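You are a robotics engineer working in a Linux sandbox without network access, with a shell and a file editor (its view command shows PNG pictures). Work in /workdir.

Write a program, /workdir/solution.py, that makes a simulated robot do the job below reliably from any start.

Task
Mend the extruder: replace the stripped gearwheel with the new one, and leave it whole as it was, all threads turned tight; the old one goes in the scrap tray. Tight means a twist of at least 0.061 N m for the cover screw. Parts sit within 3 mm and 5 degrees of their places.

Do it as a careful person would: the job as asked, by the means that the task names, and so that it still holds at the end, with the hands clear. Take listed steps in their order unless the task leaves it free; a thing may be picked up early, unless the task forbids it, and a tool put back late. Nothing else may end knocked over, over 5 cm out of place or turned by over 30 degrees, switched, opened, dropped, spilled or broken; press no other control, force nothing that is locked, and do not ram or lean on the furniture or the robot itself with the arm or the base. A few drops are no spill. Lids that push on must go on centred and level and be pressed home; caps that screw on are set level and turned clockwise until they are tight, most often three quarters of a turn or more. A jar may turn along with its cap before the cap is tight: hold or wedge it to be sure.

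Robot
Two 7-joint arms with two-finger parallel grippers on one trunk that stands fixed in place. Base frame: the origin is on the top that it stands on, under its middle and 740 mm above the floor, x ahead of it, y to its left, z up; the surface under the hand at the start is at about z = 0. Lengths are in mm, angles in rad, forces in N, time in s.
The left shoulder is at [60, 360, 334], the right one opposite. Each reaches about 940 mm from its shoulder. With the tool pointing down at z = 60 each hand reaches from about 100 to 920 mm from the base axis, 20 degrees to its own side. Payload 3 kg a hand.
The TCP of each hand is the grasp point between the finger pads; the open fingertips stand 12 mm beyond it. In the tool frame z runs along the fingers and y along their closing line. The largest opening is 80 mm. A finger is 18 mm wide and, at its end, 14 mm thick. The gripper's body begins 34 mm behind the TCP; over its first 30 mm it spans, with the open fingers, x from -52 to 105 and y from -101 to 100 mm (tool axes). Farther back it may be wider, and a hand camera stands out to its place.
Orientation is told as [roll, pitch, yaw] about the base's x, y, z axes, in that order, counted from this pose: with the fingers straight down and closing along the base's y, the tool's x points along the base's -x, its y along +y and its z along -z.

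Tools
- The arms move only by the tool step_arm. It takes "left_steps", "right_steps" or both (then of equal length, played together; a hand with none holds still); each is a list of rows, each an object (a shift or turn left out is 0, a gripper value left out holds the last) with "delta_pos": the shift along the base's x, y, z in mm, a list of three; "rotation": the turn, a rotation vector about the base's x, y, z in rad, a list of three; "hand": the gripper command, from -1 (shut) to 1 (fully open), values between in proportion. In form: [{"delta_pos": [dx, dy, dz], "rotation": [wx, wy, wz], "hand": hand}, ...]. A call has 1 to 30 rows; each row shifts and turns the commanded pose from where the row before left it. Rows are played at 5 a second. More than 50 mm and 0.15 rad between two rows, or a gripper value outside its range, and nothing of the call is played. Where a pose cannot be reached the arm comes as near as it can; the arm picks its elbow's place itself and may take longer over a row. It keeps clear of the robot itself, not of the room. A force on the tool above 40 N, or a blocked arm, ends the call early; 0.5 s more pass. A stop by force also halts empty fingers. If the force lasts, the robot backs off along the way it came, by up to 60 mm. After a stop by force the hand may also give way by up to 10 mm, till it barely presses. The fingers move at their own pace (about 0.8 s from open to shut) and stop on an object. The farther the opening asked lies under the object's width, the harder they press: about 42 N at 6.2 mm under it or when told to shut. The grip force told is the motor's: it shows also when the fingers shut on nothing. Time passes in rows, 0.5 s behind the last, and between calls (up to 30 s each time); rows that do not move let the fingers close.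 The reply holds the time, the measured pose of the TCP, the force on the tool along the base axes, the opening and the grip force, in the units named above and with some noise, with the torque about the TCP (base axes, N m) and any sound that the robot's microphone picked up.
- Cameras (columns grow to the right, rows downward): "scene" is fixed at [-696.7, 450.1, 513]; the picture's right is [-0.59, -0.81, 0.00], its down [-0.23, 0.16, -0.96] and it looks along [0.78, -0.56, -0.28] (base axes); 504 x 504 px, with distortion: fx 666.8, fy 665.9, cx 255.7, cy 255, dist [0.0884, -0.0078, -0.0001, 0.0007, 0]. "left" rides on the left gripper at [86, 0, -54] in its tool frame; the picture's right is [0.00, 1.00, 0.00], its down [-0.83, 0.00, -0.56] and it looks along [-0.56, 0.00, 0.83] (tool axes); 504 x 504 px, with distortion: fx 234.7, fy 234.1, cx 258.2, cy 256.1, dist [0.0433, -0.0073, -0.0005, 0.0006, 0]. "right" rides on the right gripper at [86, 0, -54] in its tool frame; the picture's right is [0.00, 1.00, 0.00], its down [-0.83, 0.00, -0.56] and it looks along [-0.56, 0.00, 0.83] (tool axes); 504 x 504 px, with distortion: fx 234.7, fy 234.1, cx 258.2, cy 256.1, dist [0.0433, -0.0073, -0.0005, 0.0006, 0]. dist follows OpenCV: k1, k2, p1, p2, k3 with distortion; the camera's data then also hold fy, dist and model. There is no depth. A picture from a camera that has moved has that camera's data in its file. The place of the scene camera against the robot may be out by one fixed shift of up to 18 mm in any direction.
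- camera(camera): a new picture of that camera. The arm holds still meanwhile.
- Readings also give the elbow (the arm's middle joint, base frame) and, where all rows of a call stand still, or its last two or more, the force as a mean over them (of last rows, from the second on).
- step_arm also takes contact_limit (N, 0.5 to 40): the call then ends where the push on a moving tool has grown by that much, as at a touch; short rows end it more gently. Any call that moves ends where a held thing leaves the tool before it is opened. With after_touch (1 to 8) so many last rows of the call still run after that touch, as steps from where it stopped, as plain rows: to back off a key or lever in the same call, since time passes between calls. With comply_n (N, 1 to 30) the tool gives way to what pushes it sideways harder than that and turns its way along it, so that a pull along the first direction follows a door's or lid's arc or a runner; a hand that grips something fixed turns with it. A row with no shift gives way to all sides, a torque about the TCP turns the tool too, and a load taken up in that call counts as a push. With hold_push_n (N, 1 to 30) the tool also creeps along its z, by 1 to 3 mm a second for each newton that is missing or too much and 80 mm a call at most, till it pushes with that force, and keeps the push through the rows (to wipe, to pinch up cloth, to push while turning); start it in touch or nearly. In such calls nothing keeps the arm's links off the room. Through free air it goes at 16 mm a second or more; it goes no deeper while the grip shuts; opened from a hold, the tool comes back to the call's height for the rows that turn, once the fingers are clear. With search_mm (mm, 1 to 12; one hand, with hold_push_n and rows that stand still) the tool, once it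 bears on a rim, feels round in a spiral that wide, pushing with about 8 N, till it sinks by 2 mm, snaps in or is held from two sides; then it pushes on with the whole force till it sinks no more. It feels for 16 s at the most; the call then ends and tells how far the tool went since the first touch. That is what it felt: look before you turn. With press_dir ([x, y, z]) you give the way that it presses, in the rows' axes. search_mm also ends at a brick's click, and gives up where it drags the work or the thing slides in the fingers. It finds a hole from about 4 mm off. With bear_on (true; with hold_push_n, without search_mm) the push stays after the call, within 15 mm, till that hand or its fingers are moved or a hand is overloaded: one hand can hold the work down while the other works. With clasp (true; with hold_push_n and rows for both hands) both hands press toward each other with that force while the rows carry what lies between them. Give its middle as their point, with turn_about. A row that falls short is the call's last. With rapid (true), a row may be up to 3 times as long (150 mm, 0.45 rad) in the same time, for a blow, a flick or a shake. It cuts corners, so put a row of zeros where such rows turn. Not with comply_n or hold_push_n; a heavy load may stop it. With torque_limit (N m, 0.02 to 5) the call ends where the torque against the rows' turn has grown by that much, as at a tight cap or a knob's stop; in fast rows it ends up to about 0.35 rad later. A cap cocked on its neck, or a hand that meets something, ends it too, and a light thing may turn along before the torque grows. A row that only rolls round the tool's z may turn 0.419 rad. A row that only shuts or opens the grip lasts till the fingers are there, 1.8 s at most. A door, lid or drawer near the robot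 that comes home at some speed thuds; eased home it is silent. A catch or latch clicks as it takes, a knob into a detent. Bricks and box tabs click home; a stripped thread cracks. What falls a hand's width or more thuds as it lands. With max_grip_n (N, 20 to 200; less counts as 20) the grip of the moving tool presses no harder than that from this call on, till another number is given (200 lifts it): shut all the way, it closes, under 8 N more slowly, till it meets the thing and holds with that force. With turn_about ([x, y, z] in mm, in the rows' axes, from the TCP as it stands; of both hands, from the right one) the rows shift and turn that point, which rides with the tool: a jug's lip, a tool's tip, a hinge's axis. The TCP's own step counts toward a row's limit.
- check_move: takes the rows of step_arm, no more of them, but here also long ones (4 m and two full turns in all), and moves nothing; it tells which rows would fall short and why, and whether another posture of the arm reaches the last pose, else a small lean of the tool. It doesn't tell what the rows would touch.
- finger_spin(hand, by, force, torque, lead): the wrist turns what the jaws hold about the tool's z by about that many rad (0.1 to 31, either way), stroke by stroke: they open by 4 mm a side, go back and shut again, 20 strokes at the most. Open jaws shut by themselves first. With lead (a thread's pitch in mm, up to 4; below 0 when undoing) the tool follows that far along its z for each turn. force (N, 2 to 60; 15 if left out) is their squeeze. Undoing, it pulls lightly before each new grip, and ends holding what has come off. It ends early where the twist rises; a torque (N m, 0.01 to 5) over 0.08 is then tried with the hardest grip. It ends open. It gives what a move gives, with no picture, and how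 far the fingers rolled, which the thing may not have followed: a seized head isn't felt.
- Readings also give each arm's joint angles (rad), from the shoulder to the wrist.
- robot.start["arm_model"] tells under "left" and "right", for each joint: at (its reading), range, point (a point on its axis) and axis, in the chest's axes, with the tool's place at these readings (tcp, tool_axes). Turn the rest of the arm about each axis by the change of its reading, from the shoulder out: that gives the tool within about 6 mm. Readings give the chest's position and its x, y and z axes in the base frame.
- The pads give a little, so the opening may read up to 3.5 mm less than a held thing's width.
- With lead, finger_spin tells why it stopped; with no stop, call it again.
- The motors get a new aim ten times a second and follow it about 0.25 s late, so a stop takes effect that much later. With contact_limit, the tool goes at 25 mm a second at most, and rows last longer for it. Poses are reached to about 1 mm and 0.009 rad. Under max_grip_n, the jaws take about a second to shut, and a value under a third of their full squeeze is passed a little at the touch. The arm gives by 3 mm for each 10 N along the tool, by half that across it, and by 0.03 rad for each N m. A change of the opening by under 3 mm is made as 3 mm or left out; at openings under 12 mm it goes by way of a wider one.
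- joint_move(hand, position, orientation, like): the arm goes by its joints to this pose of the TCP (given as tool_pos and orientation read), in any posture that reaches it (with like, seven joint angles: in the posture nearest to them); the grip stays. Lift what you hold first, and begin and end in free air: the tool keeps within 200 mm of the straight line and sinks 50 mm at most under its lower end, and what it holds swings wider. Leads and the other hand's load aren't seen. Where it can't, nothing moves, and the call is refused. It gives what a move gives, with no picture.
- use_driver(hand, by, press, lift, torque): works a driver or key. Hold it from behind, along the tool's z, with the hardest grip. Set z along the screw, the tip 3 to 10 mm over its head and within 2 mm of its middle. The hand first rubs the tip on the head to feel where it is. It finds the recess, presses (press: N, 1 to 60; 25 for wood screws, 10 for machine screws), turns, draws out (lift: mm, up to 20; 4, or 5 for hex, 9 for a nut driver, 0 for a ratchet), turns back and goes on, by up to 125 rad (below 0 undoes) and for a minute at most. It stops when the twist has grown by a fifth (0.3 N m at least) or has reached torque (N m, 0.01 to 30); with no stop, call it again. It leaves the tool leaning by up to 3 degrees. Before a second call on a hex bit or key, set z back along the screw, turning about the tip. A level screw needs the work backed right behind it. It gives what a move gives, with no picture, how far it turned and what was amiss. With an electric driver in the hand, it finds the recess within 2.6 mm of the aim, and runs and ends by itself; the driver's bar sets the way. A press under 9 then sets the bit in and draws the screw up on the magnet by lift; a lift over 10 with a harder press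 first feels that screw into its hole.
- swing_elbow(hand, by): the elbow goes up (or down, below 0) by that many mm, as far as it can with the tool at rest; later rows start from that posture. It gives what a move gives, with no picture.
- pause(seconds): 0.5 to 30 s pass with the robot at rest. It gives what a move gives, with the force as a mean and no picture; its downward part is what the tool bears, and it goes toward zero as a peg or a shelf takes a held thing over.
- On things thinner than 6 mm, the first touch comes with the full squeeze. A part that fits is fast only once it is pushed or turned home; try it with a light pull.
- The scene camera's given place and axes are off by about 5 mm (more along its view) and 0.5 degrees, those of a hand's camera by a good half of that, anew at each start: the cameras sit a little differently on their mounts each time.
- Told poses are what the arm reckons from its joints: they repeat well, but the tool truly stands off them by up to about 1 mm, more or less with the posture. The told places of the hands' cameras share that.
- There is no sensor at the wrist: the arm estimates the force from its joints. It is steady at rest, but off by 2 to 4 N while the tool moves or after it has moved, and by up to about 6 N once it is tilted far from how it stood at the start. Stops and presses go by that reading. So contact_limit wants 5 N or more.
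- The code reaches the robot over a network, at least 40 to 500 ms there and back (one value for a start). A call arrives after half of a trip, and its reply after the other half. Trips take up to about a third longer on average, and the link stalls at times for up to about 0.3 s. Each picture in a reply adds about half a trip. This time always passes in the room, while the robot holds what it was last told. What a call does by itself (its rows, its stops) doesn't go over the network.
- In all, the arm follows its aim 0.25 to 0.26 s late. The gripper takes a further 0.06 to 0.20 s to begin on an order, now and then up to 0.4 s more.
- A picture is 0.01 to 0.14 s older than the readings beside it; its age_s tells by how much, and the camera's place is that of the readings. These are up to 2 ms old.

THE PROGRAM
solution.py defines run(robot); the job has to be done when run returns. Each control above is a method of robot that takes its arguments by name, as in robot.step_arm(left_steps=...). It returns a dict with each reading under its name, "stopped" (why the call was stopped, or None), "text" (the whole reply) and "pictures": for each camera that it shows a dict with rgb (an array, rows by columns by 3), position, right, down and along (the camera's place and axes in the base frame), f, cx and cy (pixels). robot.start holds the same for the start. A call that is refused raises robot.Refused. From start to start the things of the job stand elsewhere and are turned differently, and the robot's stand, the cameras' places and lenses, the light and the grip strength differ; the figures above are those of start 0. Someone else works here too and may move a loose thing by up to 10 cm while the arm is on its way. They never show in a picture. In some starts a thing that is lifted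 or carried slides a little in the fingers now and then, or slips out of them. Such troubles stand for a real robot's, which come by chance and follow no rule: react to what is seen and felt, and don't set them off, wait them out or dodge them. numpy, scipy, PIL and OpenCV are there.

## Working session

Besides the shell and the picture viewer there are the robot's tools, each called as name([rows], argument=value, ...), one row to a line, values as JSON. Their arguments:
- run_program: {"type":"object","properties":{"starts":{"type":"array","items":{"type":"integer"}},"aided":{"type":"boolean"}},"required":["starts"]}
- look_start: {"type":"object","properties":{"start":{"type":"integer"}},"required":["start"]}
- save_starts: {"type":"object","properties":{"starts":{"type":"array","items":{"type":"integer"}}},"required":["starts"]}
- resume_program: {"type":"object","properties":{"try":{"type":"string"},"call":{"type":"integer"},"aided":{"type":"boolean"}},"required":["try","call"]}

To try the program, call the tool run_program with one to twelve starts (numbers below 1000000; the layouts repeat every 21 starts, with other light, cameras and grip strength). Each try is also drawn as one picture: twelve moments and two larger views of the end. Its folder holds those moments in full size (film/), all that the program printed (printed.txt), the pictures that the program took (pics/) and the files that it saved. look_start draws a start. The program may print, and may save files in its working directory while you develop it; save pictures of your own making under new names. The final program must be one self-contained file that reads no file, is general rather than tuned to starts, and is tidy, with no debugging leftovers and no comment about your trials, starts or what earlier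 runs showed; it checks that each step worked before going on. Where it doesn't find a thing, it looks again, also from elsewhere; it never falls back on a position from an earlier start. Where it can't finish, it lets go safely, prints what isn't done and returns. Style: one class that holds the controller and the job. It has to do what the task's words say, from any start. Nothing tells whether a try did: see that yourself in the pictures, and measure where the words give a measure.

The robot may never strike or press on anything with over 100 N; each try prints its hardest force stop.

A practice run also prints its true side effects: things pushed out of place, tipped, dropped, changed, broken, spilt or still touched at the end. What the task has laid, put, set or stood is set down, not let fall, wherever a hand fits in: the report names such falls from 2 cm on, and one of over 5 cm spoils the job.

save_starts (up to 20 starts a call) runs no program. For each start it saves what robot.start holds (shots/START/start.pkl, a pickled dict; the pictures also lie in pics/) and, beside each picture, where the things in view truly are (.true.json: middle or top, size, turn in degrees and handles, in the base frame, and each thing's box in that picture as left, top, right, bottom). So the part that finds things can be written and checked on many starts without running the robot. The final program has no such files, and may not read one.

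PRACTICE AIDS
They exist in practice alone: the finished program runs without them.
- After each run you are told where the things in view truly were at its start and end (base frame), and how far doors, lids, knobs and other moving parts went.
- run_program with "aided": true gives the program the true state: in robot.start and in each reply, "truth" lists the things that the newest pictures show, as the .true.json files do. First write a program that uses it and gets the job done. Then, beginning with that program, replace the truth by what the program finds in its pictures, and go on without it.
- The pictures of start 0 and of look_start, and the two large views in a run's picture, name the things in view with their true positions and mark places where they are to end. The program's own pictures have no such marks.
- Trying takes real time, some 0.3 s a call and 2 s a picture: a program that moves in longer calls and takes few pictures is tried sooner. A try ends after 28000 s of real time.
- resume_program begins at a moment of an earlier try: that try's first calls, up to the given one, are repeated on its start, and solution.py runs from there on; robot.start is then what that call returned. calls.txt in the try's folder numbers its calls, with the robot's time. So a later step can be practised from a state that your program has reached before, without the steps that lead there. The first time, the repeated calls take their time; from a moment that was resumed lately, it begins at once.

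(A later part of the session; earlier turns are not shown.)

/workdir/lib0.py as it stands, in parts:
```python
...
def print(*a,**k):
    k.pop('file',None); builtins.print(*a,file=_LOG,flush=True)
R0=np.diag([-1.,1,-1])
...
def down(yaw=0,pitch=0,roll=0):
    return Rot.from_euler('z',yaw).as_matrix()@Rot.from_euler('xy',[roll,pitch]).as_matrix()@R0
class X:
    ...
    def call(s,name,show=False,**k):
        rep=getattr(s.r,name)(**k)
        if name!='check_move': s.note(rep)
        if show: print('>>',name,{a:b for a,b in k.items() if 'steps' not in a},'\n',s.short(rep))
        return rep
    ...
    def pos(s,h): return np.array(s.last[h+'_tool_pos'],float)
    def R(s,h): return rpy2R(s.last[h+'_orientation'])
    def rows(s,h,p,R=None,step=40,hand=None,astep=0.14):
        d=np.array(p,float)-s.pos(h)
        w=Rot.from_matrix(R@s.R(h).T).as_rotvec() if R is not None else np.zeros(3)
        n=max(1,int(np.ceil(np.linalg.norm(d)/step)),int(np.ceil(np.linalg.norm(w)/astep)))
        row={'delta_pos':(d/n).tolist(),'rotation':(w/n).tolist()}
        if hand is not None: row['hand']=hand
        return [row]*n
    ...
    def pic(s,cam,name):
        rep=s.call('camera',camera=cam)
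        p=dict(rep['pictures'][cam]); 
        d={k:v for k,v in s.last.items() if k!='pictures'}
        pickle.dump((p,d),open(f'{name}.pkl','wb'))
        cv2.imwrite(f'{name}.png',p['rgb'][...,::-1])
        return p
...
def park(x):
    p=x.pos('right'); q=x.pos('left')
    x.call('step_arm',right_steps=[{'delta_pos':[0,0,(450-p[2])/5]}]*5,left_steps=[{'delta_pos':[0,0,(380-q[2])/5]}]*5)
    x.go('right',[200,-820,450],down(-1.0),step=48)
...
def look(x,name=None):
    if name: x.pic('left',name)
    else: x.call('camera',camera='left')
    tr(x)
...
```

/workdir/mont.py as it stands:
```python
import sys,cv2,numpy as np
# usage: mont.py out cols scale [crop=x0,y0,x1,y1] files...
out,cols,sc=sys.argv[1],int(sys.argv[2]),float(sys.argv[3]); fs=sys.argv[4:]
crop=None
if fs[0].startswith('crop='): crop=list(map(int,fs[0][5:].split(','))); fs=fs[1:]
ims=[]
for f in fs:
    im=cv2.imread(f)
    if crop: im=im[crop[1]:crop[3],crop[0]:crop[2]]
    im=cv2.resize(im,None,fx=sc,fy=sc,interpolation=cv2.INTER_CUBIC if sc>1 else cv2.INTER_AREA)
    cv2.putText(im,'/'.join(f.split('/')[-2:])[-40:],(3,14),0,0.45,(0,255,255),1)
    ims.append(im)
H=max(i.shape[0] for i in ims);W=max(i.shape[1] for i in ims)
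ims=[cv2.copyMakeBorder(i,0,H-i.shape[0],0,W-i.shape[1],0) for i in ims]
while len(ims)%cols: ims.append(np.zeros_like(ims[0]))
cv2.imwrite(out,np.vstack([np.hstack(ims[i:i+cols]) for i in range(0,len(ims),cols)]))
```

View /workdir/tmp/m.png

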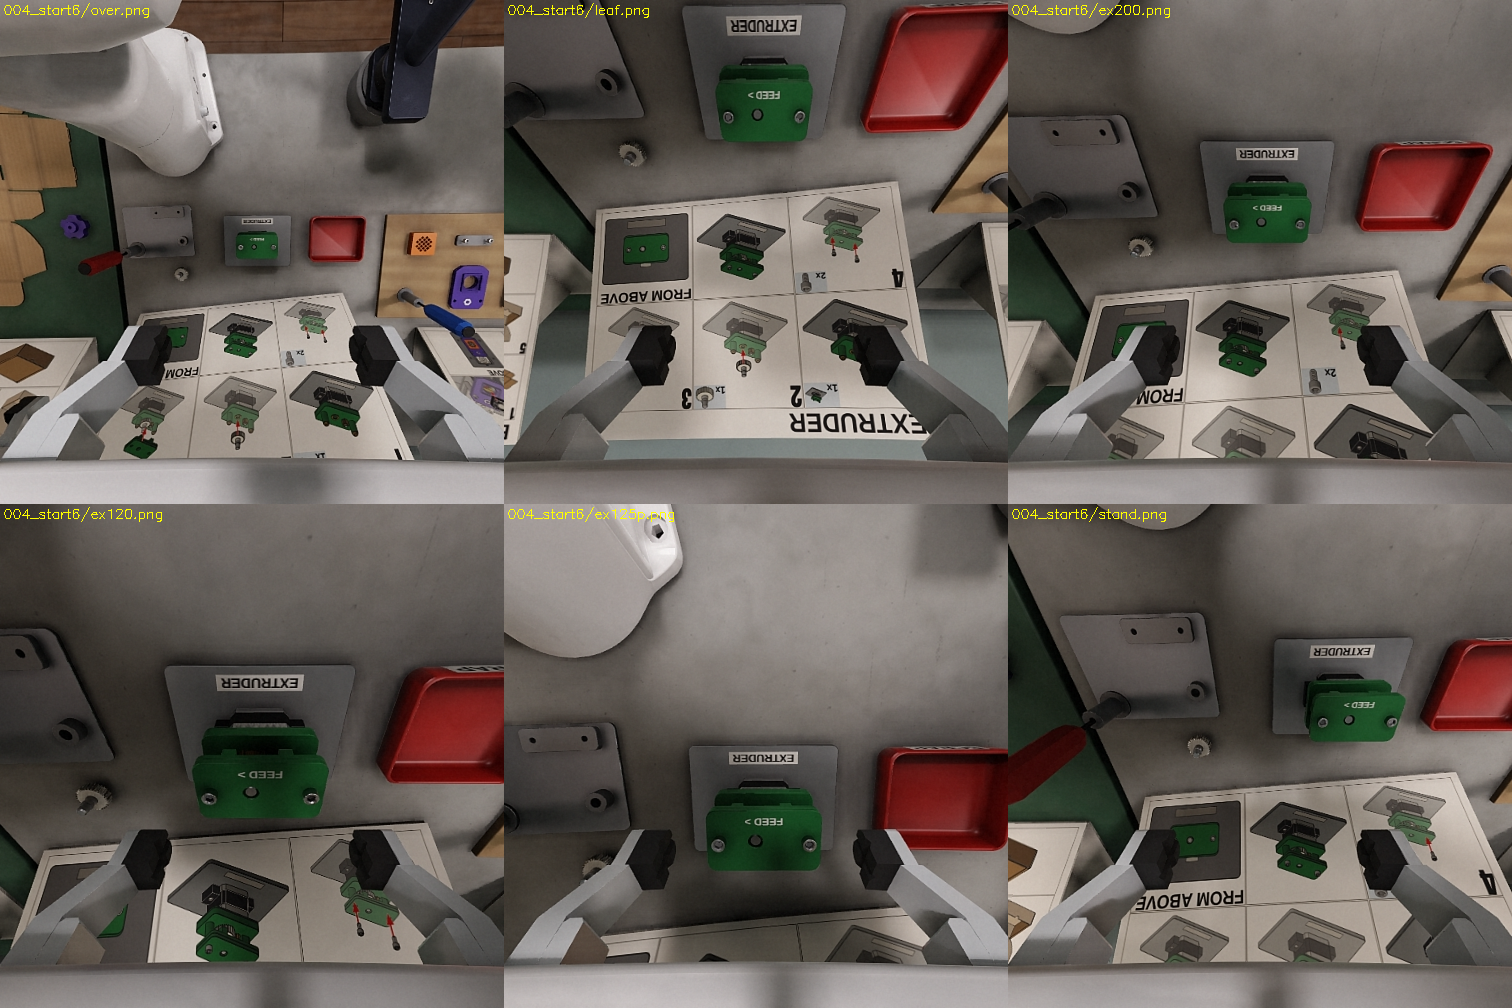

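```bash
cd /workdir && cat > lib1.py <<'E'
class Y(X):
    """left hand with tracked commanded pose"""
    def __init__(s,robot):
        super().__init__(robot); s.sync()
    def sync(s):
        s.p=s.pos('left'); s.Rc=s.R('left')
    def play(s,rows,show=False,**k):
        rep=None
        for i in range(0,len(rows),30):
            part=rows[i:i+30]
            rep=s.call('step_arm',show=show,left_steps=part,**k)
            if rep['stopped'] or any('out of reach' in a for a in rep):
                print('STOP',rep['stopped'],[a for a in rep if 'out of reach' in a]); s.sync(); return rep
            for r in part:
                s.p=s.p+np.array(r.get('delta_pos',[0,0,0])); s.Rc=Rot.from_rotvec(r.get('rotation',[0,0,0])).as_matrix()@s.Rc
        return rep
    def mv(s,p=None,R=None,step=40,w=None,still=0,**k):
        d=np.zeros(3) if p is None else np.array(p,float)-s.p
        v=Rot.from_matrix(R@s.Rc.T).as_rotvec() if R is not None else np.zeros(3)
        n=max(1,int(np.ceil(np.linalg.norm(d)/step)),int(np.ceil(np.linalg.norm(v)/0.14)))
        row={'delta_pos':(d/n).tolist(),'rotation':(v/n).tolist()}
        if w is not None: row['hand']=w/40-1
        return s.play([row]*n+[{}]*still,**k)
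    def yaw(s):
        M=s.Rc@R0; return np.arctan2(M[1,0],M[0,0])
    def turn(s,a,dz=0,pre=[],post=[],**k):
        n=int(np.ceil(abs(a)/0.41))
        return s.play(pre+[{'rotation':[0,0,a/n],'delta_pos':[0,0,dz/n]}]*n+post,**k)
    def g(s,w,**k): return s.play([{'hand':w/40-1}],**k)
    def st(s,tag=''):
        L=s.last
        print(tag,'t',L['t'],'p',L['left_tool_pos'],'o',L['left_orientation'],'F',L.get('left_contact_force'),'w',L['left_gripper_width'],L['left_grasp_force'],'tz',L['left_torque'][2])
E
cat > mk.sh <<'E'
#!/bin/bash
cat lib0.py lib1.py "$1" > solution.py
E
cat > e10.py <<'E'
def undo(x,px,py):
    x.mv([px,py,110],down(-1.5),w=16)
    x.turn(-3.0)
    z=91.5
    x.mv([px,py,z],step=5)
    tot=0
    for k in range(8):
        x.g(0); 
        x.turn(4.9,dz=4.9/6.283*0.8 if tot<36 else 0); tot+=4.9
        x.st(f'stroke {k}')
        print(x.last["left joints allow a turn about the tool's z of"])
        x.g(16)
        x.turn(-4.9)
    x.mv([px,py,120],step=10)
    x.turn(3.0)
    look(x)
@safe
def run(robot):
    x=Y(robot); h='left'
    park(x); x.sync()
    x.mv([280,-178,330],down())
    x.mv([253,-178,130],down(-1.5))
    undo(x,253,-178)
    undo(x,253,-232)
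    x.mv([253,-205,120],down(-np.pi/2),w=60)
    look(x,'pre')
    x.mv([253,-205,80],step=10)
    x.g(0); x.st('grip')
    look(x,'gripped')
    for z in (84,90,100,115):
        x.mv([253,-205,z],step=3,still=2); x.st('up'); print(x.last['left_mean force'])
        look(x,f'up{z}')
    x.pic('scene','scene_up')
E
./mk.sh e10.py
```

```text
(no output)
```

run_program(starts=[6], aided=true)

```text
start 6: the program ran to its end; ended at 178 s after 94 calls; force stops 0; side effects: none; picture: runs/014_start6/film.png
truly, at the start (base frame, mm): gearwheel middle [318.0, -357.0, 16.0], turned 18.0 degrees; extruder cover middle [253.0, -205.0, 70.0], turned -90.0 degrees; cover screw middle [253.0, -178.0, 75.0], turned -90.0 degrees; cover screw middle [253.0, -232.0, 75.0], turned -90.0 degrees; stripped gearwheel middle [253.0, -210.0, 62.0], turned -90.0 degrees; scrap top [248.0, -55.0, 4.0], turned -90.0 degrees; red hex driver middle [270.0, -441.0, 78.0], turned -88.0 degrees; blue hex driver middle [363.0, 90.0, 83.0], turned -90.0 degrees; extruder leaflet middle [478.0, -230.0, 133.0], turned -84.0 degrees; tool stand middle [235.0, -396.0, 23.0], turned -88.0 degrees; purple knob middle [225.0, -551.0, 10.0], turned -75.0 degrees; fan grille middle [258.0, 105.0, 16.0], turned -90.0 degrees; scrap tray middle [248.0, -55.0, 13.0], turned -90.0 degrees; front cowl middle [345.0, 205.0, 15.0], turned -90.0 degrees; extruder body middle [253.0, -205.0, 37.0], turned -90.0 degrees; print head leaflet middle [532.0, 335.0, 133.0], turned -90.0 degrees
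truly, at the end (base frame, mm): gearwheel middle [318.0, -357.0, 16.0], turned 18.0 degrees; extruder cover middle [253.0, -204.0, 70.0], turned -90.0 degrees; cover screw middle [253.0, -177.0, 79.0], turned -95.0 degrees; cover screw middle [253.0, -231.0, 75.0], turned -90.0 degrees; stripped gearwheel middle [253.0, -209.0, 62.0], turned -90.0 degrees; scrap top [248.0, -55.0, 4.0], turned -90.0 degrees; extruder body middle [253.0, -204.0, 37.0], turned -90.0 degrees; scrap tray middle [248.0, -55.0, 13.0], turned -90.0 degrees; extruder leaflet middle [478.0, -230.0, 133.0], turned -84.0 degrees; tool stand middle [235.0, -396.0, 23.0], turned -88.0 degrees; red hex driver middle [270.0, -441.0, 78.0], turned -88.0 degrees; blue hex driver middle [363.0, 90.0, 83.0], turned -90.0 degrees; fan grille middle [258.0, 105.0, 16.0], turned -90.0 degrees; purple knob middle [225.0, -551.0, 10.0], turned -75.0 degrees; cowl screw middle [253.0, 179.0, 17.0], turned -90.0 degrees; brown mailer left inner wall middle [95.0, -568.0, 2.0], turned to 0.0 degrees (shut 90.0, open 0.0)
truly, parts that move: brown mailer left inner wall turns from 90 (shut) to 0 (open) degrees: 0 at the start, 0 to 0 on the way, 0 at the end; brown mailer left wall top turns from 90 (shut) to 0 (open) degrees: 0 at the start, 0 to 0 on the way, 0 at the end
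```

```bash
cd /workdir && cat runs/014_start6/log.txt; cd runs/014_start6; python3 ../../mont.py ../../tmp/m.png 3 1 pre.png gripped.png up84.png up90.png up100.png up115.png
```

```text
stroke 0 t 18.7 p [252.4, -177.6, 92.7] o [0.002, 0.0, 0.398] F [-0.4, 0.2, 1.7] w 6.3 32.1 tz 0.06
[5.934, -0.873]
stroke 1 t 27.3 p [252.3, -177.3, 93.5] o [0.005, 0.0, 0.402] F [1.2, 3.0, 1.7] w 6.3 32.2 tz -0.04
[5.934, -0.873]
stroke 2 t 35.8 p [252.3, -177.1, 94.7] o [0.002, -0.002, 0.402] F [1.2, 1.6, 0.7] w 6.2 31.6 tz 0.0
[5.934, -0.873]
stroke 3 t 44.5 p [251.3, -177.5, 96.2] o [0.002, 0.005, 0.407] F [-2.9, 1.0, 1.7] w 6.2 32.1 tz 0.08
[5.934, -0.873]
stroke 4 t 53.1 p [251.1, -177.4, 96.7] o [0.001, -0.002, 0.405] F [-2.0, 2.3, -0.1] w 6.2 31.9 tz -0.11
[5.934, -0.873]
stroke 5 t 61.7 p [252.4, -179.2, 101.0] o [-0.005, 0.002, 0.403] F [0.1, -1.5, 3.3] w 0.0 21.6 tz -0.02
[5.934, -0.873]
stroke 6 t 70.4 p [251.7, -177.7, 100.8] o [0.002, -0.002, 0.405] F [0.0, -0.3, 0.9] w 0.0 25.3 tz 0.14
[5.934, -0.873]
stroke 7 t 78.9 p [251.9, -177.8, 101.6] o [-0.002, 0.005, 0.403] F [-0.5, -0.3, 1.3] w 0.0 25.3 tz -0.01
[5.934, -0.873]
   T gear [318, -357, 16] y18.0 t0 ; cove [253, -204, 70] y-90.0 t0 ; scre [253, -177, 79] y-95.0 t0 ; scre [253, -231, 75] y-90.0 t0 ; old [253, -209, 62] y-90.0 t0 ; body [253, -204, 37] y-90.0 t0
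stroke 0 t 96.6 p [252.1, -232.2, 98.1] o [-0.003, 0.003, 0.412] F [-2.0, 0.8, 0.5] w 0.0 25.0 tz 0.11
[5.934, -0.524]
stroke 1 t 105.1 p [251.8, -232.2, 99.0] o [-0.003, 0.002, 0.408] F [-1.0, -0.5, 1.4] w 0.0 24.8 tz -0.01
[5.934, -0.524]
stroke 2 t 113.7 p [252.5, -231.8, 100.2] o [-0.001, -0.002, 0.407] F [0.7, 1.3, 1.1] w 0.0 25.0 tz 0.05
[5.934, -0.524]
stroke 3 t 122.4 p [252.1, -231.9, 101.1] o [0.0, 0.002, 0.407] F [-0.8, 0.8, 1.5] w 0.0 25.3 tz 0.04
[5.934, -0.524]
stroke 4 t 130.7 p [252.0, -232.0, 102.4] o [0.0, 0.003, 0.407] F [-1.3, 1.3, 0.9] w 0.0 25.4 tz -0.01
[5.934, -0.524]
stroke 5 t 139.5 p [252.1, -231.8, 103.3] o [-0.005, 0.002, 0.405] F [-0.6, 0.7, 1.3] w 0.0 25.4 tz 0.03
[5.934, -0.524]
stroke 6 t 148.3 p [251.5, -231.7, 104.9] o [-0.002, 0.002, 0.407] F [-0.5, 0.4, 0.7] w 0.0 25.3 tz 0.0
[5.934, -0.524]
stroke 7 t 156.8 p [251.9, -231.4, 105.9] o [-0.002, -0.004, 0.411] F [-1.2, -0.3, 0.7] w 0.0 24.5 tz 0.02
[5.934, -0.349]
   T gear [318, -357, 16] y18.0 t0 ; cove [253, -204, 70] y-90.0 t0 ; scre [253, -177, 79] y-95.0 t0 ; scre [253, -231, 75] y-90.0 t0 ; old [253, -209, 62] y-90.0 t0 ; body [253, -204, 37] y-90.0 t0
   T gear [318, -357, 16] y18.0 t0 ; cove [253, -204, 70] y-90.0 t0 ; scre [253, -177, 79] y-95.0 t0 ; scre [253, -231, 75] y-90.0 t0 ; old [253, -209, 62] y-90.0 t0 ; body [253, -204, 37] y-90.0 t0
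grip t 169.8 p [252.7, -204.8, 89.7] o [0.003, -0.002, -1.569] F [2.4, 0.3, 1.8] w 38.8 32.6 tz 0.08
   T gear [318, -357, 16] y18.0 t0 ; cove [253, -204, 70] y-90.0 t0 ; scre [253, -177, 79] y-95.0 t0 ; scre [253, -231, 75] y-90.0 t0 ; old [253, -209, 62] y-90.0 t0 ; body [253, -204, 37] y-90.0 t0
STOP stopped in row 3 (left hand): the held thing left the tool; the commanded pose is now the measured one []
up t 171.2 p [252.0, -204.7, 93.3] o [0.0, -0.002, -1.571] F [-1.0, 1.3, 0.1] w 10.8 0.1 tz -0.03
[1.52, 0.33, 1.92]
   T gear [318, -357, 16] y18.0 t0 ; cove [253, -204, 70] y-90.0 t0 ; scre [253, -177, 79] y-95.0 t0 ; scre [253, -231, 75] y-90.0 t0 ; old [253, -209, 62] y-90.0 t0 ; body [253, -204, 37] y-90.0 t0
up t 173.0 p [253.0, -205.1, 90.5] o [0.002, -0.002, -1.571] F [0.0, 1.0, 1.4] w 0.0 24.7 tz -0.03
[-0.08, 0.97, 1.38]
   T gear [318, -357, 16] y18.0 t0 ; cove [253, -204, 70] y-90.0 t0 ; scre [253, -177, 79] y-95.0 t0 ; scre [253, -231, 75] y-90.0 t0 ; old [253, -209, 62] y-90.0 t0 ; body [253, -204, 37] y-90.0 t0
up t 175.2 p [253.2, -204.9, 99.8] o [0.002, -0.002, -1.571] F [0.1, 1.2, 0.0] w 0.0 24.8 tz 0.09
[0.03, 1.19, 0.07]
   T gear [318, -357, 16] y18.0 t0 ; cove [253, -204, 70] y-90.0 t0 ; scre [253, -177, 79] y-95.0 t0 ; scre [253, -231, 75] y-90.0 t0 ; old [253, -209, 62] y-90.0 t0 ; body [253, -204, 37] y-90.0 t0
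up t 177.6 p [252.8, -205.1, 114.7] o [0.002, -0.002, -1.571] F [-0.1, 0.4, -0.3] w 0.0 24.8 tz -0.08
[-0.16, 0.4, -0.22]
   T gear [318, -357, 16] y18.0 t0 ; cove [253, -204, 70] y-90.0 t0 ; scre [253, -177, 79] y-95.0 t0 ; scre [253, -231, 75] y-90.0 t0 ; old [253, -209, 62] y-90.0 t0 ; body [253, -204, 37] y-90.0 t0
```

View /workdir/tmp/m.png

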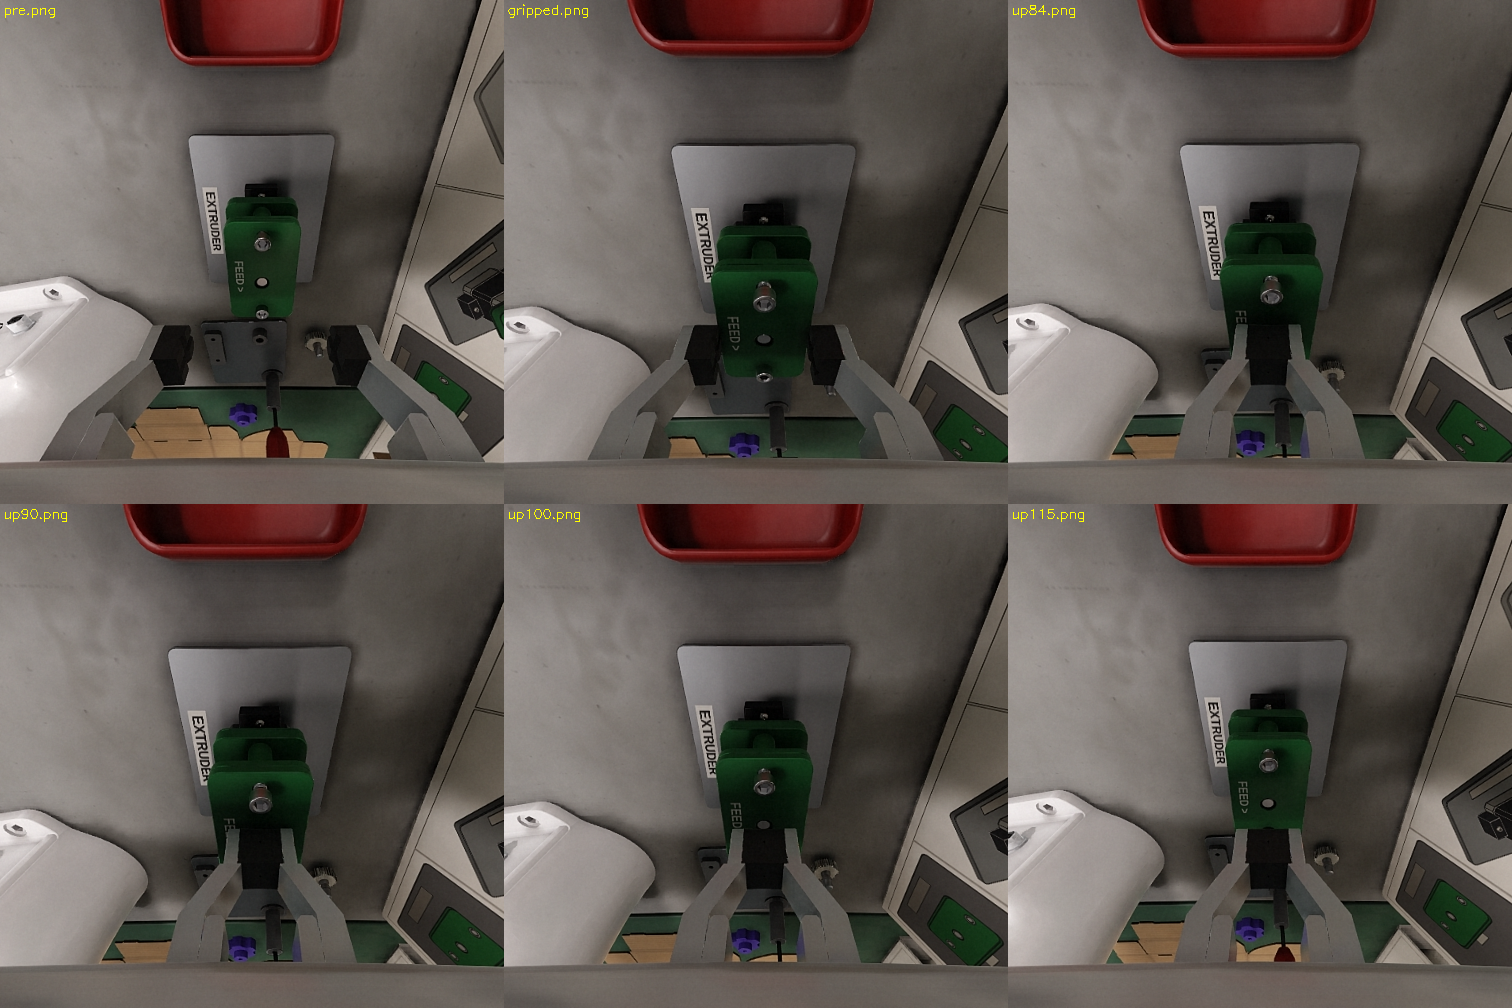

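```bash
cd /workdir && sed -n 8,14p runs/014_start6/calls.txt | cut -c1-400
```

```text
8 15.6 s step_arm
9 18.7 s step_arm
10 19.8 s step_arm
11 22.9 s step_arm
12 24.2 s step_arm
13 27.3 s step_arm
14 28.4 s step_arm
```

```bash
cd /workdir && cat > e11.py <<'E'
@safe
def run(robot):
    x=Y(robot); h='left'
    x.mv([400,-50,380],down()); x.st('0')
    for d in (0.04,0.06,0.14,0.16):
        x.play([{'delta_pos':[0,0,d]}]*30); x.st(f'30x{d}')
    for d in (0.0004,0.0014,0.004,0.006):
        x.play([{'rotation':[0,0,d]}]*30); x.st(f'30x{d}')
    x.sync()
    for k in range(4):
        x.turn(-3,dz=0.4); x.st('turn dz .4'); x.g(0); x.turn(3); x.st('back'); x.g(16)
    for k in range(4):
        x.turn(-3); x.st('turn'); x.g(0); x.turn(3); x.st('back'); x.g(16)
E
./mk.sh e11.py
```

```text
(no output)
```

run_program(starts=[6], aided=true)

```text
start 6: the program ran to its end; ended at 112 s after 41 calls; force stops 0; side effects: none; picture: runs/015_start6/film.png
truly, at the start (base frame, mm): gearwheel middle [318.0, -357.0, 16.0], turned 18.0 degrees; extruder cover middle [253.0, -205.0, 70.0], turned -90.0 degrees; cover screw middle [253.0, -178.0, 75.0], turned -90.0 degrees; cover screw middle [253.0, -232.0, 75.0], turned -90.0 degrees; stripped gearwheel middle [253.0, -210.0, 62.0], turned -90.0 degrees; scrap top [248.0, -55.0, 4.0], turned -90.0 degrees; red hex driver middle [270.0, -441.0, 78.0], turned -88.0 degrees; blue hex driver middle [363.0, 90.0, 83.0], turned -90.0 degrees; extruder leaflet middle [478.0, -230.0, 133.0], turned -84.0 degrees; tool stand middle [235.0, -396.0, 23.0], turned -88.0 degrees; purple knob middle [225.0, -551.0, 10.0], turned -75.0 degrees; fan grille middle [258.0, 105.0, 16.0], turned -90.0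 degrees; scrap tray middle [248.0, -55.0, 13.0], turned -90.0 degrees; front cowl middle [345.0, 205.0, 15.0], turned -90.0 degrees; extruder body middle [253.0, -205.0, 37.0], turned -90.0 degrees; print head leaflet middle [532.0, 335.0, 133.0], turned -90.0 degrees
truly, at the end (base frame, mm): gearwheel middle [318.0, -357.0, 16.0], turned 18.0 degrees; extruder cover middle [253.0, -205.0, 70.0], turned -90.0 degrees; cover screw middle [253.0, -178.0, 75.0], turned -90.0 degrees; cover screw middle [253.0, -232.0, 75.0], turned -90.0 degrees; stripped gearwheel middle [253.0, -210.0, 62.0], turned -90.0 degrees; scrap top [248.0, -55.0, 4.0], turned -90.0 degrees; red hex driver middle [270.0, -441.0, 78.0], turned -88.0 degrees; blue hex driver middle [363.0, 90.0, 83.0], turned -90.0 degrees; extruder leaflet middle [478.0, -230.0, 133.0], turned -84.0 degrees; tool stand middle [235.0, -396.0, 23.0], turned -88.0 degrees; purple knob middle [225.0, -551.0, 10.0], turned -75.0 degrees; extruder body middle [253.0, -205.0, 37.0], turned -90.0 degrees; brown mailer left lid wing middle [276.0, -652.0, 2.0], turned to 0.0 degrees (shut 90.0, open 0.0); scrap tray middle [248.0, -55.0, 13.0], turned -90.0 degrees; brown mailer left back ear middle [184.0, -638.0, 2.0], turned to 0.0 degrees (shut 90.0, open 0.0); fan grille middle [258.0, 105.0, 16.0], turned -90.0 degrees
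truly, parts that move: brown mailer left lid wing turns from 90 (shut) to 0 (open) degrees: 0 at the start, 0 to 0 on the way, 0 at the end; brown mailer left back ear turns from 90 (shut) to 0 (open) degrees: 0 at the start, 0 to 0 on the way, 0 at the end
```

```bash
cd /workdir && cat runs/015_start6/log.txt | cut -c1-90
```

```text
0 t 1.4 p [399.5, -50.2, 379.9] o [0.002, -0.002, 0.002] F [0.2, 0.2, 0.4] w 80.0 0.0 tz 0
30x0.04 t 8.2 p [400.0, -50.2, 379.7] o [0.0, 0.0, 0.002] F [0.1, 0.3, 0.7] w 80.0 0.2 tz 
30x0.06 t 14.9 p [400.1, -50.2, 382.5] o [0.0, 0.0, 0.002] F [-0.8, 0.2, 0.4] w 80.0 0.0 t
30x0.14 t 21.6 p [399.8, -50.3, 385.6] o [0.0, 0.0, 0.002] F [-0.5, 0.5, 0.3] w 80.0 0.1 t
30x0.16 t 28.3 p [400.0, -50.3, 391.3] o [0.0, 0.0, 0.002] F [-0.9, 1.4, 0.3] w 80.0 0.0 t
30x0.0004 t 35.0 p [400.0, -50.3, 391.6] o [0.0, 0.0, 0.01] F [-0.8, 0.8, 0.3] w 80.0 0.1 
30x0.0014 t 41.6 p [400.0, -50.2, 391.5] o [0.0, 0.0, 0.054] F [-0.6, 0.6, -0.1] w 80.0 0.
30x0.004 t 48.4 p [399.9, -50.2, 391.4] o [0.0, 0.0, 0.171] F [-0.3, 0.5, -1.6] w 80.0 0.2
30x0.006 t 55.0 p [399.6, -50.4, 391.8] o [0.0, 0.0, 0.348] F [-0.2, -0.2, -1.0] w 80.0 0.
turn dz .4 t 57.3 p [399.4, -50.5, 392.4] o [0.0, -0.002, -2.663] F [0.3, 0.3, 0.3] w 80.0
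back t 61.3 p [399.7, -50.1, 392.4] o [-0.003, -0.002, 0.358] F [0.2, 0.1, 1.9] w 0.0 25.0
turn dz .4 t 65.0 p [399.6, -50.2, 393.8] o [-0.002, 0.002, -2.664] F [-1.1, 0.2, 0.5] w 1
back t 68.5 p [399.9, -49.7, 393.4] o [0.002, -0.004, 0.356] F [0.0, -0.6, 1.0] w 0.0 24.9
turn dz .4 t 72.2 p [399.8, -50.2, 394.7] o [0.004, 0.002, -2.658] F [-0.6, 0.3, 0.4] w 16
back t 75.5 p [399.7, -50.3, 393.9] o [0.002, -0.004, 0.358] F [0.4, 0.5, 0.5] w 0.0 25.3 
turn dz .4 t 79.1 p [399.8, -50.3, 394.5] o [-0.003, -0.002, -2.658] F [-1.4, -0.5, 1.7] w
back t 82.9 p [399.8, -50.0, 394.7] o [-0.005, 0.002, 0.354] F [-0.7, -0.1, -0.3] w 0.0 24
turn t 86.3 p [400.0, -50.3, 394.8] o [-0.002, 0.002, -2.658] F [-1.4, -0.8, 0.5] w 16.0 0
back t 90.0 p [400.2, -50.0, 394.6] o [0.002, -0.004, 0.352] F [-0.5, 1.0, 1.2] w 0.0 25.3
turn t 93.5 p [399.9, -50.6, 394.9] o [-0.003, 0.0, -2.656] F [-0.6, 0.7, -0.1] w 16.0 0.1
back t 97.1 p [399.9, -50.3, 394.7] o [0.0, -0.005, 0.361] F [0.4, 0.1, 2.2] w 0.0 25.1 tz
turn t 100.7 p [400.5, -50.5, 395.3] o [-0.002, 0.002, -2.656] F [-1.2, 0.3, 0.2] w 16.0 0
back t 104.0 p [400.3, -50.2, 394.5] o [0.002, -0.002, 0.358] F [-0.6, 1.1, 1.3] w 0.0 24.
turn t 107.5 p [400.2, -50.6, 394.7] o [-0.004, 0.0, -2.654] F [-0.3, -0.7, 2.0] w 16.0 0.
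back t 110.9 p [400.1, -50.3, 394.9] o [0.0, -0.004, 0.353] F [0.7, -0.3, 1.2] w 0.0 25.3 
```

```bash
cd /workdir && python3 - <<'E'
s=open('lib1.py').read()
s=s.replace("""        rep=None
        for i in""","""        rep=None
        out=[]; want=np.zeros(3); got=np.zeros(3)
        for r in rows:
            r=dict(r)
            if 'delta_pos' in r:
                want+=r['delta_pos']; d=np.round(want-got,1); got+=d; r['delta_pos']=d.tolist()
            if 'rotation' in r: r['rotation']=np.round(r['rotation'],4).tolist()
            out.append(r)
        rows=out
        for i in""")
open('lib1.py','w').write(s)
s=open('e10.py').read()
s=s.replace("""        print(x.last["left joints allow a turn about the tool's z of"])\n""","""        if k==7:
            x.mv(x.p+[0,0,2.5],step=1,still=3); x.st('pull'); x.mv(x.p-[0,0,2.5],step=1)\n""")
open('e10.py','w').write(s)
E
./mk.sh e10.py
```

```text
(no output)
```

run_program(starts=[6], aided=true)

```text
start 6: the program ran to its end; ended at 187 s after 98 calls; force stops 0; side effects: ex cover is still touched; picture: runs/016_start6/film.png
truly, at the start (base frame, mm): gearwheel middle [318.0, -357.0, 16.0], turned 18.0 degrees; extruder cover middle [253.0, -205.0, 70.0], turned -90.0 degrees; cover screw middle [253.0, -178.0, 75.0], turned -90.0 degrees; cover screw middle [253.0, -232.0, 75.0], turned -90.0 degrees; stripped gearwheel middle [253.0, -210.0, 62.0], turned -90.0 degrees; scrap top [248.0, -55.0, 4.0], turned -90.0 degrees; red hex driver middle [270.0, -441.0, 78.0], turned -88.0 degrees; blue hex driver middle [363.0, 90.0, 83.0], turned -90.0 degrees; extruder leaflet middle [478.0, -230.0, 133.0], turned -84.0 degrees; tool stand middle [235.0, -396.0, 23.0],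 turned -88.0 degrees; purple knob middle [225.0, -551.0, 10.0], turned -75.0 degrees; fan grille middle [258.0, 105.0, 16.0], turned -90.0 degrees; scrap tray middle [248.0, -55.0, 13.0], turned -90.0 degrees; front cowl middle [345.0, 205.0, 15.0], turned -90.0 degrees; extruder body middle [253.0, -205.0, 37.0], turned -90.0 degrees; print head leaflet middle [532.0, 335.0, 133.0], turned -90.0 degrees
truly, at the end (base frame, mm): extruder cover middle [252.0, -205.0, 106.0], turned -90.0 degrees; cover screw middle [252.0, -178.0, 111.0], turned 53.0 degrees; cover screw middle [253.0, -232.0, 111.0], turned -22.0 degrees; stripped gearwheel middle [253.0, -210.0, 62.0], turned -90.0 degrees; scrap top [248.0, -55.0, 4.0], turned -90.0 degrees; extruder body middle [253.0, -205.0, 37.0], turned -90.0 degrees; scrap tray middle [248.0, -55.0, 13.0], turned -90.0 degrees; extruder leaflet middle [478.0, -230.0, 133.0], turned -84.0 degrees; tool stand middle [235.0, -396.0, 23.0], turned -88.0 degrees; red hex driver middle [270.0, -441.0, 78.0], turned -88.0 degrees; blue hex driver middle [363.0, 90.0, 83.0], turned -90.0 degrees; fan grille middle [258.0, 105.0, 16.0], turned -90.0 degrees; purple knob middle [225.0, -551.0, 10.0], turned -75.0 degrees; cowl screw middle [253.0, 179.0, 17.0], turned -90.0 degrees; brown mailer left inner wall middle [95.0, -568.0, 2.0], turned to 0.0 degrees (shut 90.0, open 0.0); front cowl middle [345.0, 205.0, 15.0], turned -90.0 degrees
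truly, parts that move: brown mailer left inner wall turns from 90 (shut) to 0 (open) degrees: 0 at the start, 0 to 0 on the way, 0 at the end; brown mailer left wall top turns from 90 (shut) to 0 (open) degrees: 0 at the start, 0 to 0 on the way, 0 at the end
```

```bash
cd /workdir && cat runs/016_start6/log.txt; cd runs/016_start6; python3 ../../mont.py ../../tmp/m.png 3 1 gripped.png up84.png up90.png up100.png up115.png scene_up.png; tail -3 calls.txt
```

```text
stroke 0 t 19.3 p [252.6, -177.9, 92.8] o [0.0, -0.002, 0.401] F [-0.8, -1.7, 1.6] w 6.3 32.5 tz 0.15
stroke 1 t 28.6 p [252.8, -177.6, 92.7] o [0.0, -0.002, 0.4] F [1.1, 0.8, 2.3] w 7.1 32.4 tz 0.01
stroke 2 t 37.3 p [252.4, -177.5, 94.1] o [0.003, 0.0, 0.402] F [-2.6, 3.7, 3.5] w 6.3 31.6 tz -0.04
stroke 3 t 45.7 p [252.0, -177.6, 94.6] o [0.004, -0.002, 0.403] F [-3.1, 2.4, 2.2] w 6.3 32.3 tz 0.1
stroke 4 t 54.2 p [251.8, -177.6, 95.2] o [0.005, -0.002, 0.391] F [-1.5, 2.4, 3.0] w 6.3 32.3 tz 0.02
stroke 5 t 62.7 p [252.0, -177.1, 96.0] o [0.002, 0.003, 0.403] F [-2.3, 2.7, 4.2] w 6.3 32.2 tz 0.09
stroke 6 t 71.6 p [251.8, -177.3, 96.2] o [0.005, 0.0, 0.396] F [-2.1, 2.6, 1.5] w 7.0 32.3 tz 0.04
stroke 7 t 80.1 p [252.3, -177.5, 96.8] o [-0.003, 0.0, 0.398] F [1.1, 0.8, 1.4] w 6.3 32.1 tz 0.08
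pull t 82.0 p [252.5, -177.5, 98.6] o [-0.003, -0.002, 0.393] F [1.1, -0.2, 0.7] w 6.3 32.1 tz 0.02
   T gear [318, -357, 16] y18.0 t0 ; cove [253, -204, 70] y-90.0 t0 ; scre [253, -178, 80] y53.0 t0 ; scre [253, -231, 75] y-90.0 t0 ; old [253, -209, 62] y-90.0 t0 ; body [253, -204, 37] y-90.0 t0
stroke 0 t 100.6 p [252.3, -231.3, 92.9] o [0.003, 0.004, 0.393] F [-2.0, 2.8, 2.8] w 6.3 32.0 tz 0.11
stroke 1 t 109.0 p [252.3, -231.4, 92.6] o [0.0, 0.0, 0.4] F [-1.2, 1.3, 1.6] w 7.1 32.1 tz 0.0
stroke 2 t 117.6 p [252.4, -231.9, 94.0] o [0.0, 0.005, 0.396] F [0.0, -0.6, 0.8] w 6.3 31.9 tz 0.0
stroke 3 t 126.0 p [252.6, -232.0, 94.8] o [-0.002, 0.002, 0.4] F [1.5, -0.1, 2.1] w 6.3 32.0 tz -0.08
stroke 4 t 134.6 p [252.8, -231.9, 94.5] o [-0.002, -0.002, 0.398] F [-1.3, 1.0, 1.0] w 7.0 32.3 tz 0.03
stroke 5 t 143.4 p [253.4, -231.9, 95.2] o [-0.002, 0.0, 0.396] F [-1.0, -1.1, 1.1] w 7.2 32.1 tz -0.01
stroke 6 t 151.8 p [253.2, -231.8, 96.6] o [0.0, 0.0, 0.396] F [-0.3, -0.8, 1.2] w 6.3 31.6 tz -0.02
stroke 7 t 160.4 p [252.9, -232.3, 96.2] o [0.002, -0.002, 0.396] F [-1.3, 0.4, 1.7] w 7.1 32.1 tz -0.03
pull t 162.3 p [253.1, -231.9, 98.7] o [0.004, -0.002, 0.393] F [-1.1, 0.7, 0.6] w 7.1 31.9 tz -0.01
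   T gear [318, -357, 16] y18.0 t0 ; cove [252, -205, 70] y-90.0 t0 ; scre [252, -178, 80] y53.0 t0 ; scre [253, -232, 80] y-22.0 t0 ; old [253, -210, 62] y-90.0 t0 ; body [253, -205, 37] y-90.0 t0
   T gear [318, -357, 16] y18.0 t0 ; cove [252, -205, 70] y-90.0 t0 ; scre [252, -178, 80] y53.0 t0 ; scre [253, -232, 80] y-22.0 t0 ; old [253, -210, 62] y-90.0 t0 ; body [253, -205, 37] y-90.0 t0
grip t 177.4 p [252.7, -205.4, 80.1] o [0.002, 0.0, -1.574] F [-0.4, 1.6, 1.3] w 39.4 31.8 tz -0.11
   T gear [318, -357, 16] y18.0 t0 ; cove [253, -205, 71] y-90.0 t0 ; scre [252, -178, 80] y53.0 t0 ; scre [253, -232, 80] y-22.0 t0 ; old [253, -210, 62] y-90.0 t0 ; body [253, -205, 37] y-90.0 t0
up t 179.2 p [252.6, -205.2, 83.9] o [0.0, 0.0, -1.574] F [-0.3, 1.9, -0.1] w 39.4 31.7 tz -0.09
[-0.28, 1.92, -0.03]
   T gear [318, -357, 16] y18.0 t0 ; cove [252, -205, 75] y-90.0 t0 ; scre [252, -178, 80] y53.0 t0 ; scre [253, -232, 80] y-22.0 t0 ; old [253, -210, 62] y-90.0 t0 ; body [253, -205, 37] y-90.0 t0
up t 181.2 p [252.2, -205.2, 89.9] o [0.0, 0.0, -1.574] F [-0.5, 1.2, -0.7] w 39.4 31.9 tz 0.03
[-0.57, 1.2, -0.7]
   T gear [318, -357, 16] y18.0 t0 ; cove [252, -205, 80] y-90.0 t0 ; scre [252, -178, 86] y53.0 t0 ; scre [253, -232, 86] y-22.0 t0 ; old [253, -210, 62] y-90.0 t0 ; body [253, -205, 37] y-90.0 t0
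up t 183.4 p [252.1, -204.8, 99.9] o [0.002, 0.0, -1.574] F [-0.2, 0.5, -0.8] w 39.4 31.9 tz 0.08
[-0.23, 0.54, -0.82]
   T gear [318, -357, 16] y18.0 t0 ; cove [252, -205, 90] y-90.0 t0 ; scre [252, -178, 96] y53.0 t0 ; scre [252, -232, 96] y-22.0 t0 ; old [253, -210, 62] y-90.0 t0 ; body [253, -205, 37] y-90.0 t0
up t 186.0 p [252.4, -205.3, 114.9] o [0.0, 0.0, -1.574] F [-0.6, 0.0, 0.0] w 39.4 31.9 tz -0.06
[-0.59, 0.01, -0.15]
   T gear [318, -357, 16] y18.0 t0 ; cove [252, -205, 106] y-90.0 t0 ; scre [252, -178, 111] y53.0 t0 ; scre [253, -232, 111] y-22.0 t0 ; old [253, -210, 62] y-90.0 t0 ; body [253, -205, 37] y-90.0 t0
96 186.0 s step_arm
97 186.2 s camera
98 186.5 s camera
```

View /workdir/tmp/m.png

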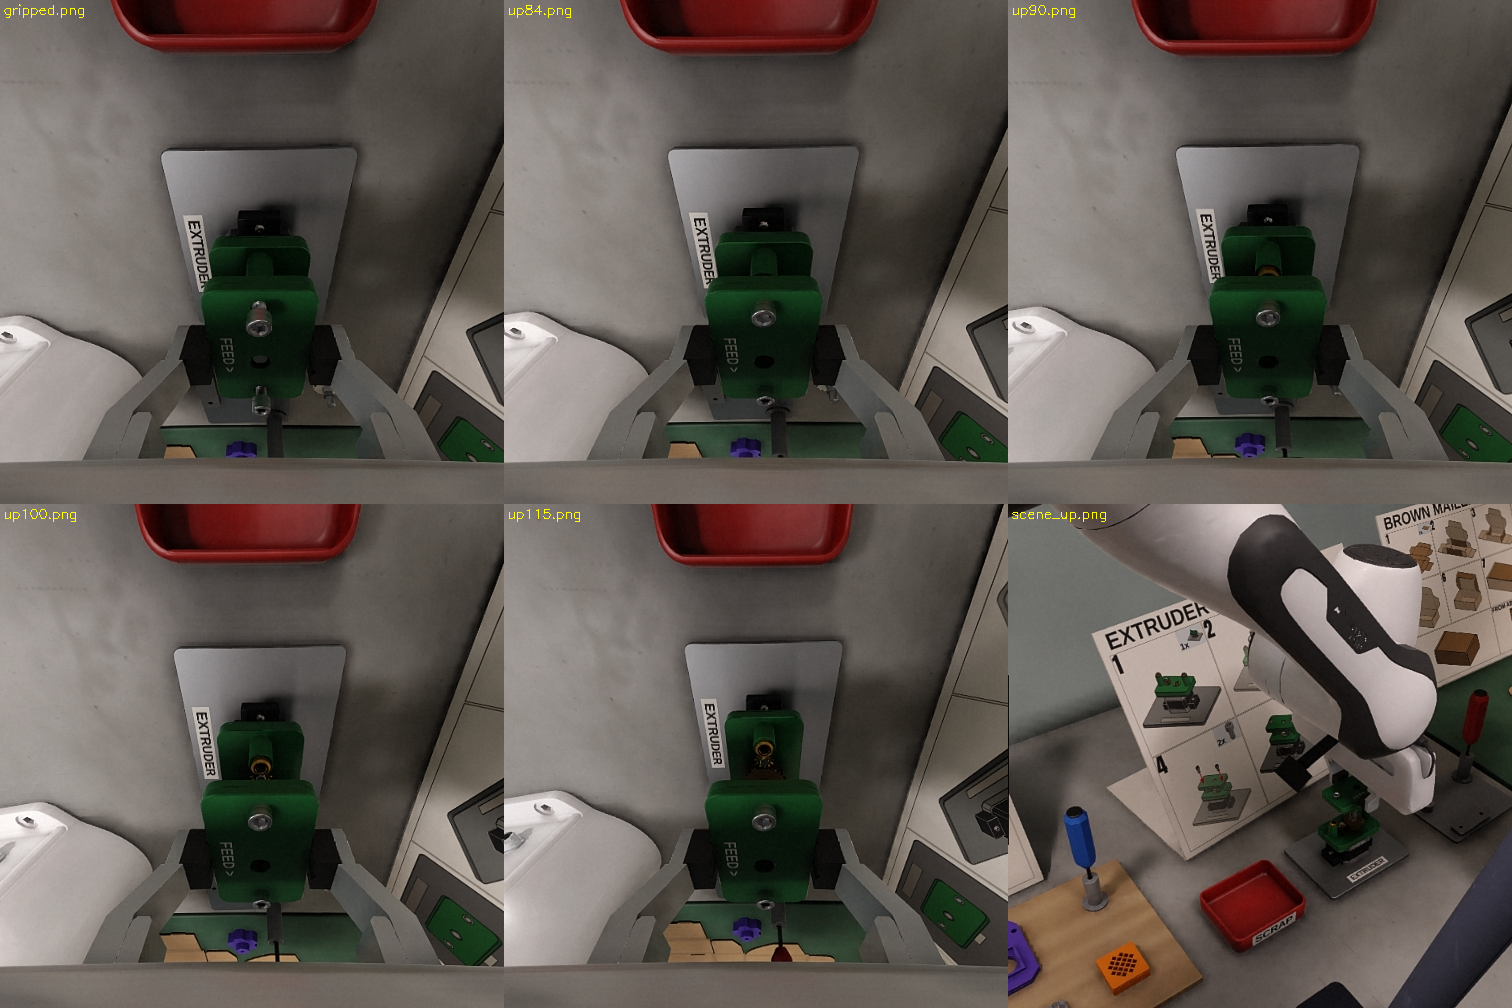

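```bash
cd /workdir && cat > e12.py <<'E'
@safe
def run(robot):
    x=Y(robot); h='left'
    x.st('start')
    x.mv([150,-100,115],step=30)
    x.mv([150,-100,25],step=20)
    x.mv([150,-100,12],step=1.5,contact_limit=6); x.st('down'); look(x,'down')
    x.g(60); look(x,'open')
    x.mv([150,-100,60],step=15,w=80); look(x,'parked')
    x.mv([150,-100,130],step=25)
    x.mv([253,-205,130]); look(x,'in1')
    x.mv([253,-225,100]); look(x,'in2')
    x.mv([253,-205,130],down(0)); look(x,'in3')
    x.mv([285,-205,95],down(0)); look(x,'in4')
    x.mv([295,-205,110],down(0,0.5)); look(x,'in5')
    x.mv([253,-205,130],down(0))
    x.mv([150,-100,130],down(0))
    x.mv([170,-100,30],down(0)); look(x,'cov1')
    x.mv([170,-100,130],down(0))
    x.mv([150,-100,130],down(-1.57))
E
cat > e12.tmp <<'E'
E
sed -i 's/        super().__init__(robot); s.sync()/        super().__init__(robot)\n        if "left_tool_pos" not in s.last: s.call("pause",seconds=0.5)\n        s.sync()/' lib1.py; ./mk.sh e12.py
```

```text
(no output)
```

resume_program(try="016_start6", call=96, aided=true)

```text
start 6: the program ran to its end; ended at 215 s after 25 calls; force stops 0; side effects: none; picture: runs/017_start6/film.png
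truly, at the start (base frame, mm): gearwheel middle [318.0, -357.0, 16.0], turned 18.0 degrees; extruder cover middle [253.0, -205.0, 70.0], turned -90.0 degrees; cover screw middle [253.0, -178.0, 75.0], turned -90.0 degrees; cover screw middle [253.0, -232.0, 75.0], turned -90.0 degrees; stripped gearwheel middle [253.0, -210.0, 62.0], turned -90.0 degrees; scrap top [248.0, -55.0, 4.0], turned -90.0 degrees; red hex driver middle [270.0, -441.0, 78.0], turned -88.0 degrees; blue hex driver middle [363.0, 90.0, 83.0], turned -90.0 degrees; extruder leaflet middle [478.0, -230.0, 133.0], turned -84.0 degrees; tool stand middle [235.0, -396.0, 23.0], turned -88.0 degrees; purple knob middle [225.0, -551.0, 10.0], turned -75.0 degrees; fan grille middle [258.0, 105.0, 16.0], turned -90.0 degrees; scrap tray middle [248.0, -55.0, 13.0], turned -90.0 degrees; front cowl middle [345.0, 205.0, 15.0], turned -90.0 degrees; extruder body middle [253.0, -205.0, 37.0], turned -90.0 degrees; print head leaflet middle [532.0, 335.0, 133.0], turned -90.0 degrees
truly, at the end (base frame, mm): extruder cover middle [150.0, -100.0, 8.0], turned -90.0 degrees; cover screw middle [150.0, -73.0, 13.0], turned 52.0 degrees; cover screw middle [151.0, -127.0, 13.0], turned -22.0 degrees; scrap top [248.0, -55.0, 4.0], turned -90.0 degrees; scrap tray middle [248.0, -55.0, 13.0], turned -90.0 degrees; extruder body middle [253.0, -205.0, 37.0], turned -90.0 degrees; fan grille middle [258.0, 105.0, 16.0], turned -90.0 degrees; blue hex driver middle [363.0, 90.0, 83.0], turned -90.0 degrees; cowl screw middle [253.0, 179.0, 17.0], turned -90.0 degrees; tool stand middle [235.0, -396.0, 23.0], turned -88.0 degrees; extruder leaflet middle [478.0, -230.0, 133.0], turned -84.0 degrees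; red hex driver middle [270.0, -441.0, 78.0], turned -88.0 degrees; front cowl middle [345.0, 205.0, 15.0], turned -90.0 degrees
truly, parts that move: brown mailer left back ear turns from 90 (shut) to 0 (open) degrees: 0 at the start, 0 to 0 on the way, 0 at the end; brown mailer left inner wall turns from 90 (shut) to 0 (open) degrees: 0 at the start, 0 to 0 on the way, 0 at the end
```

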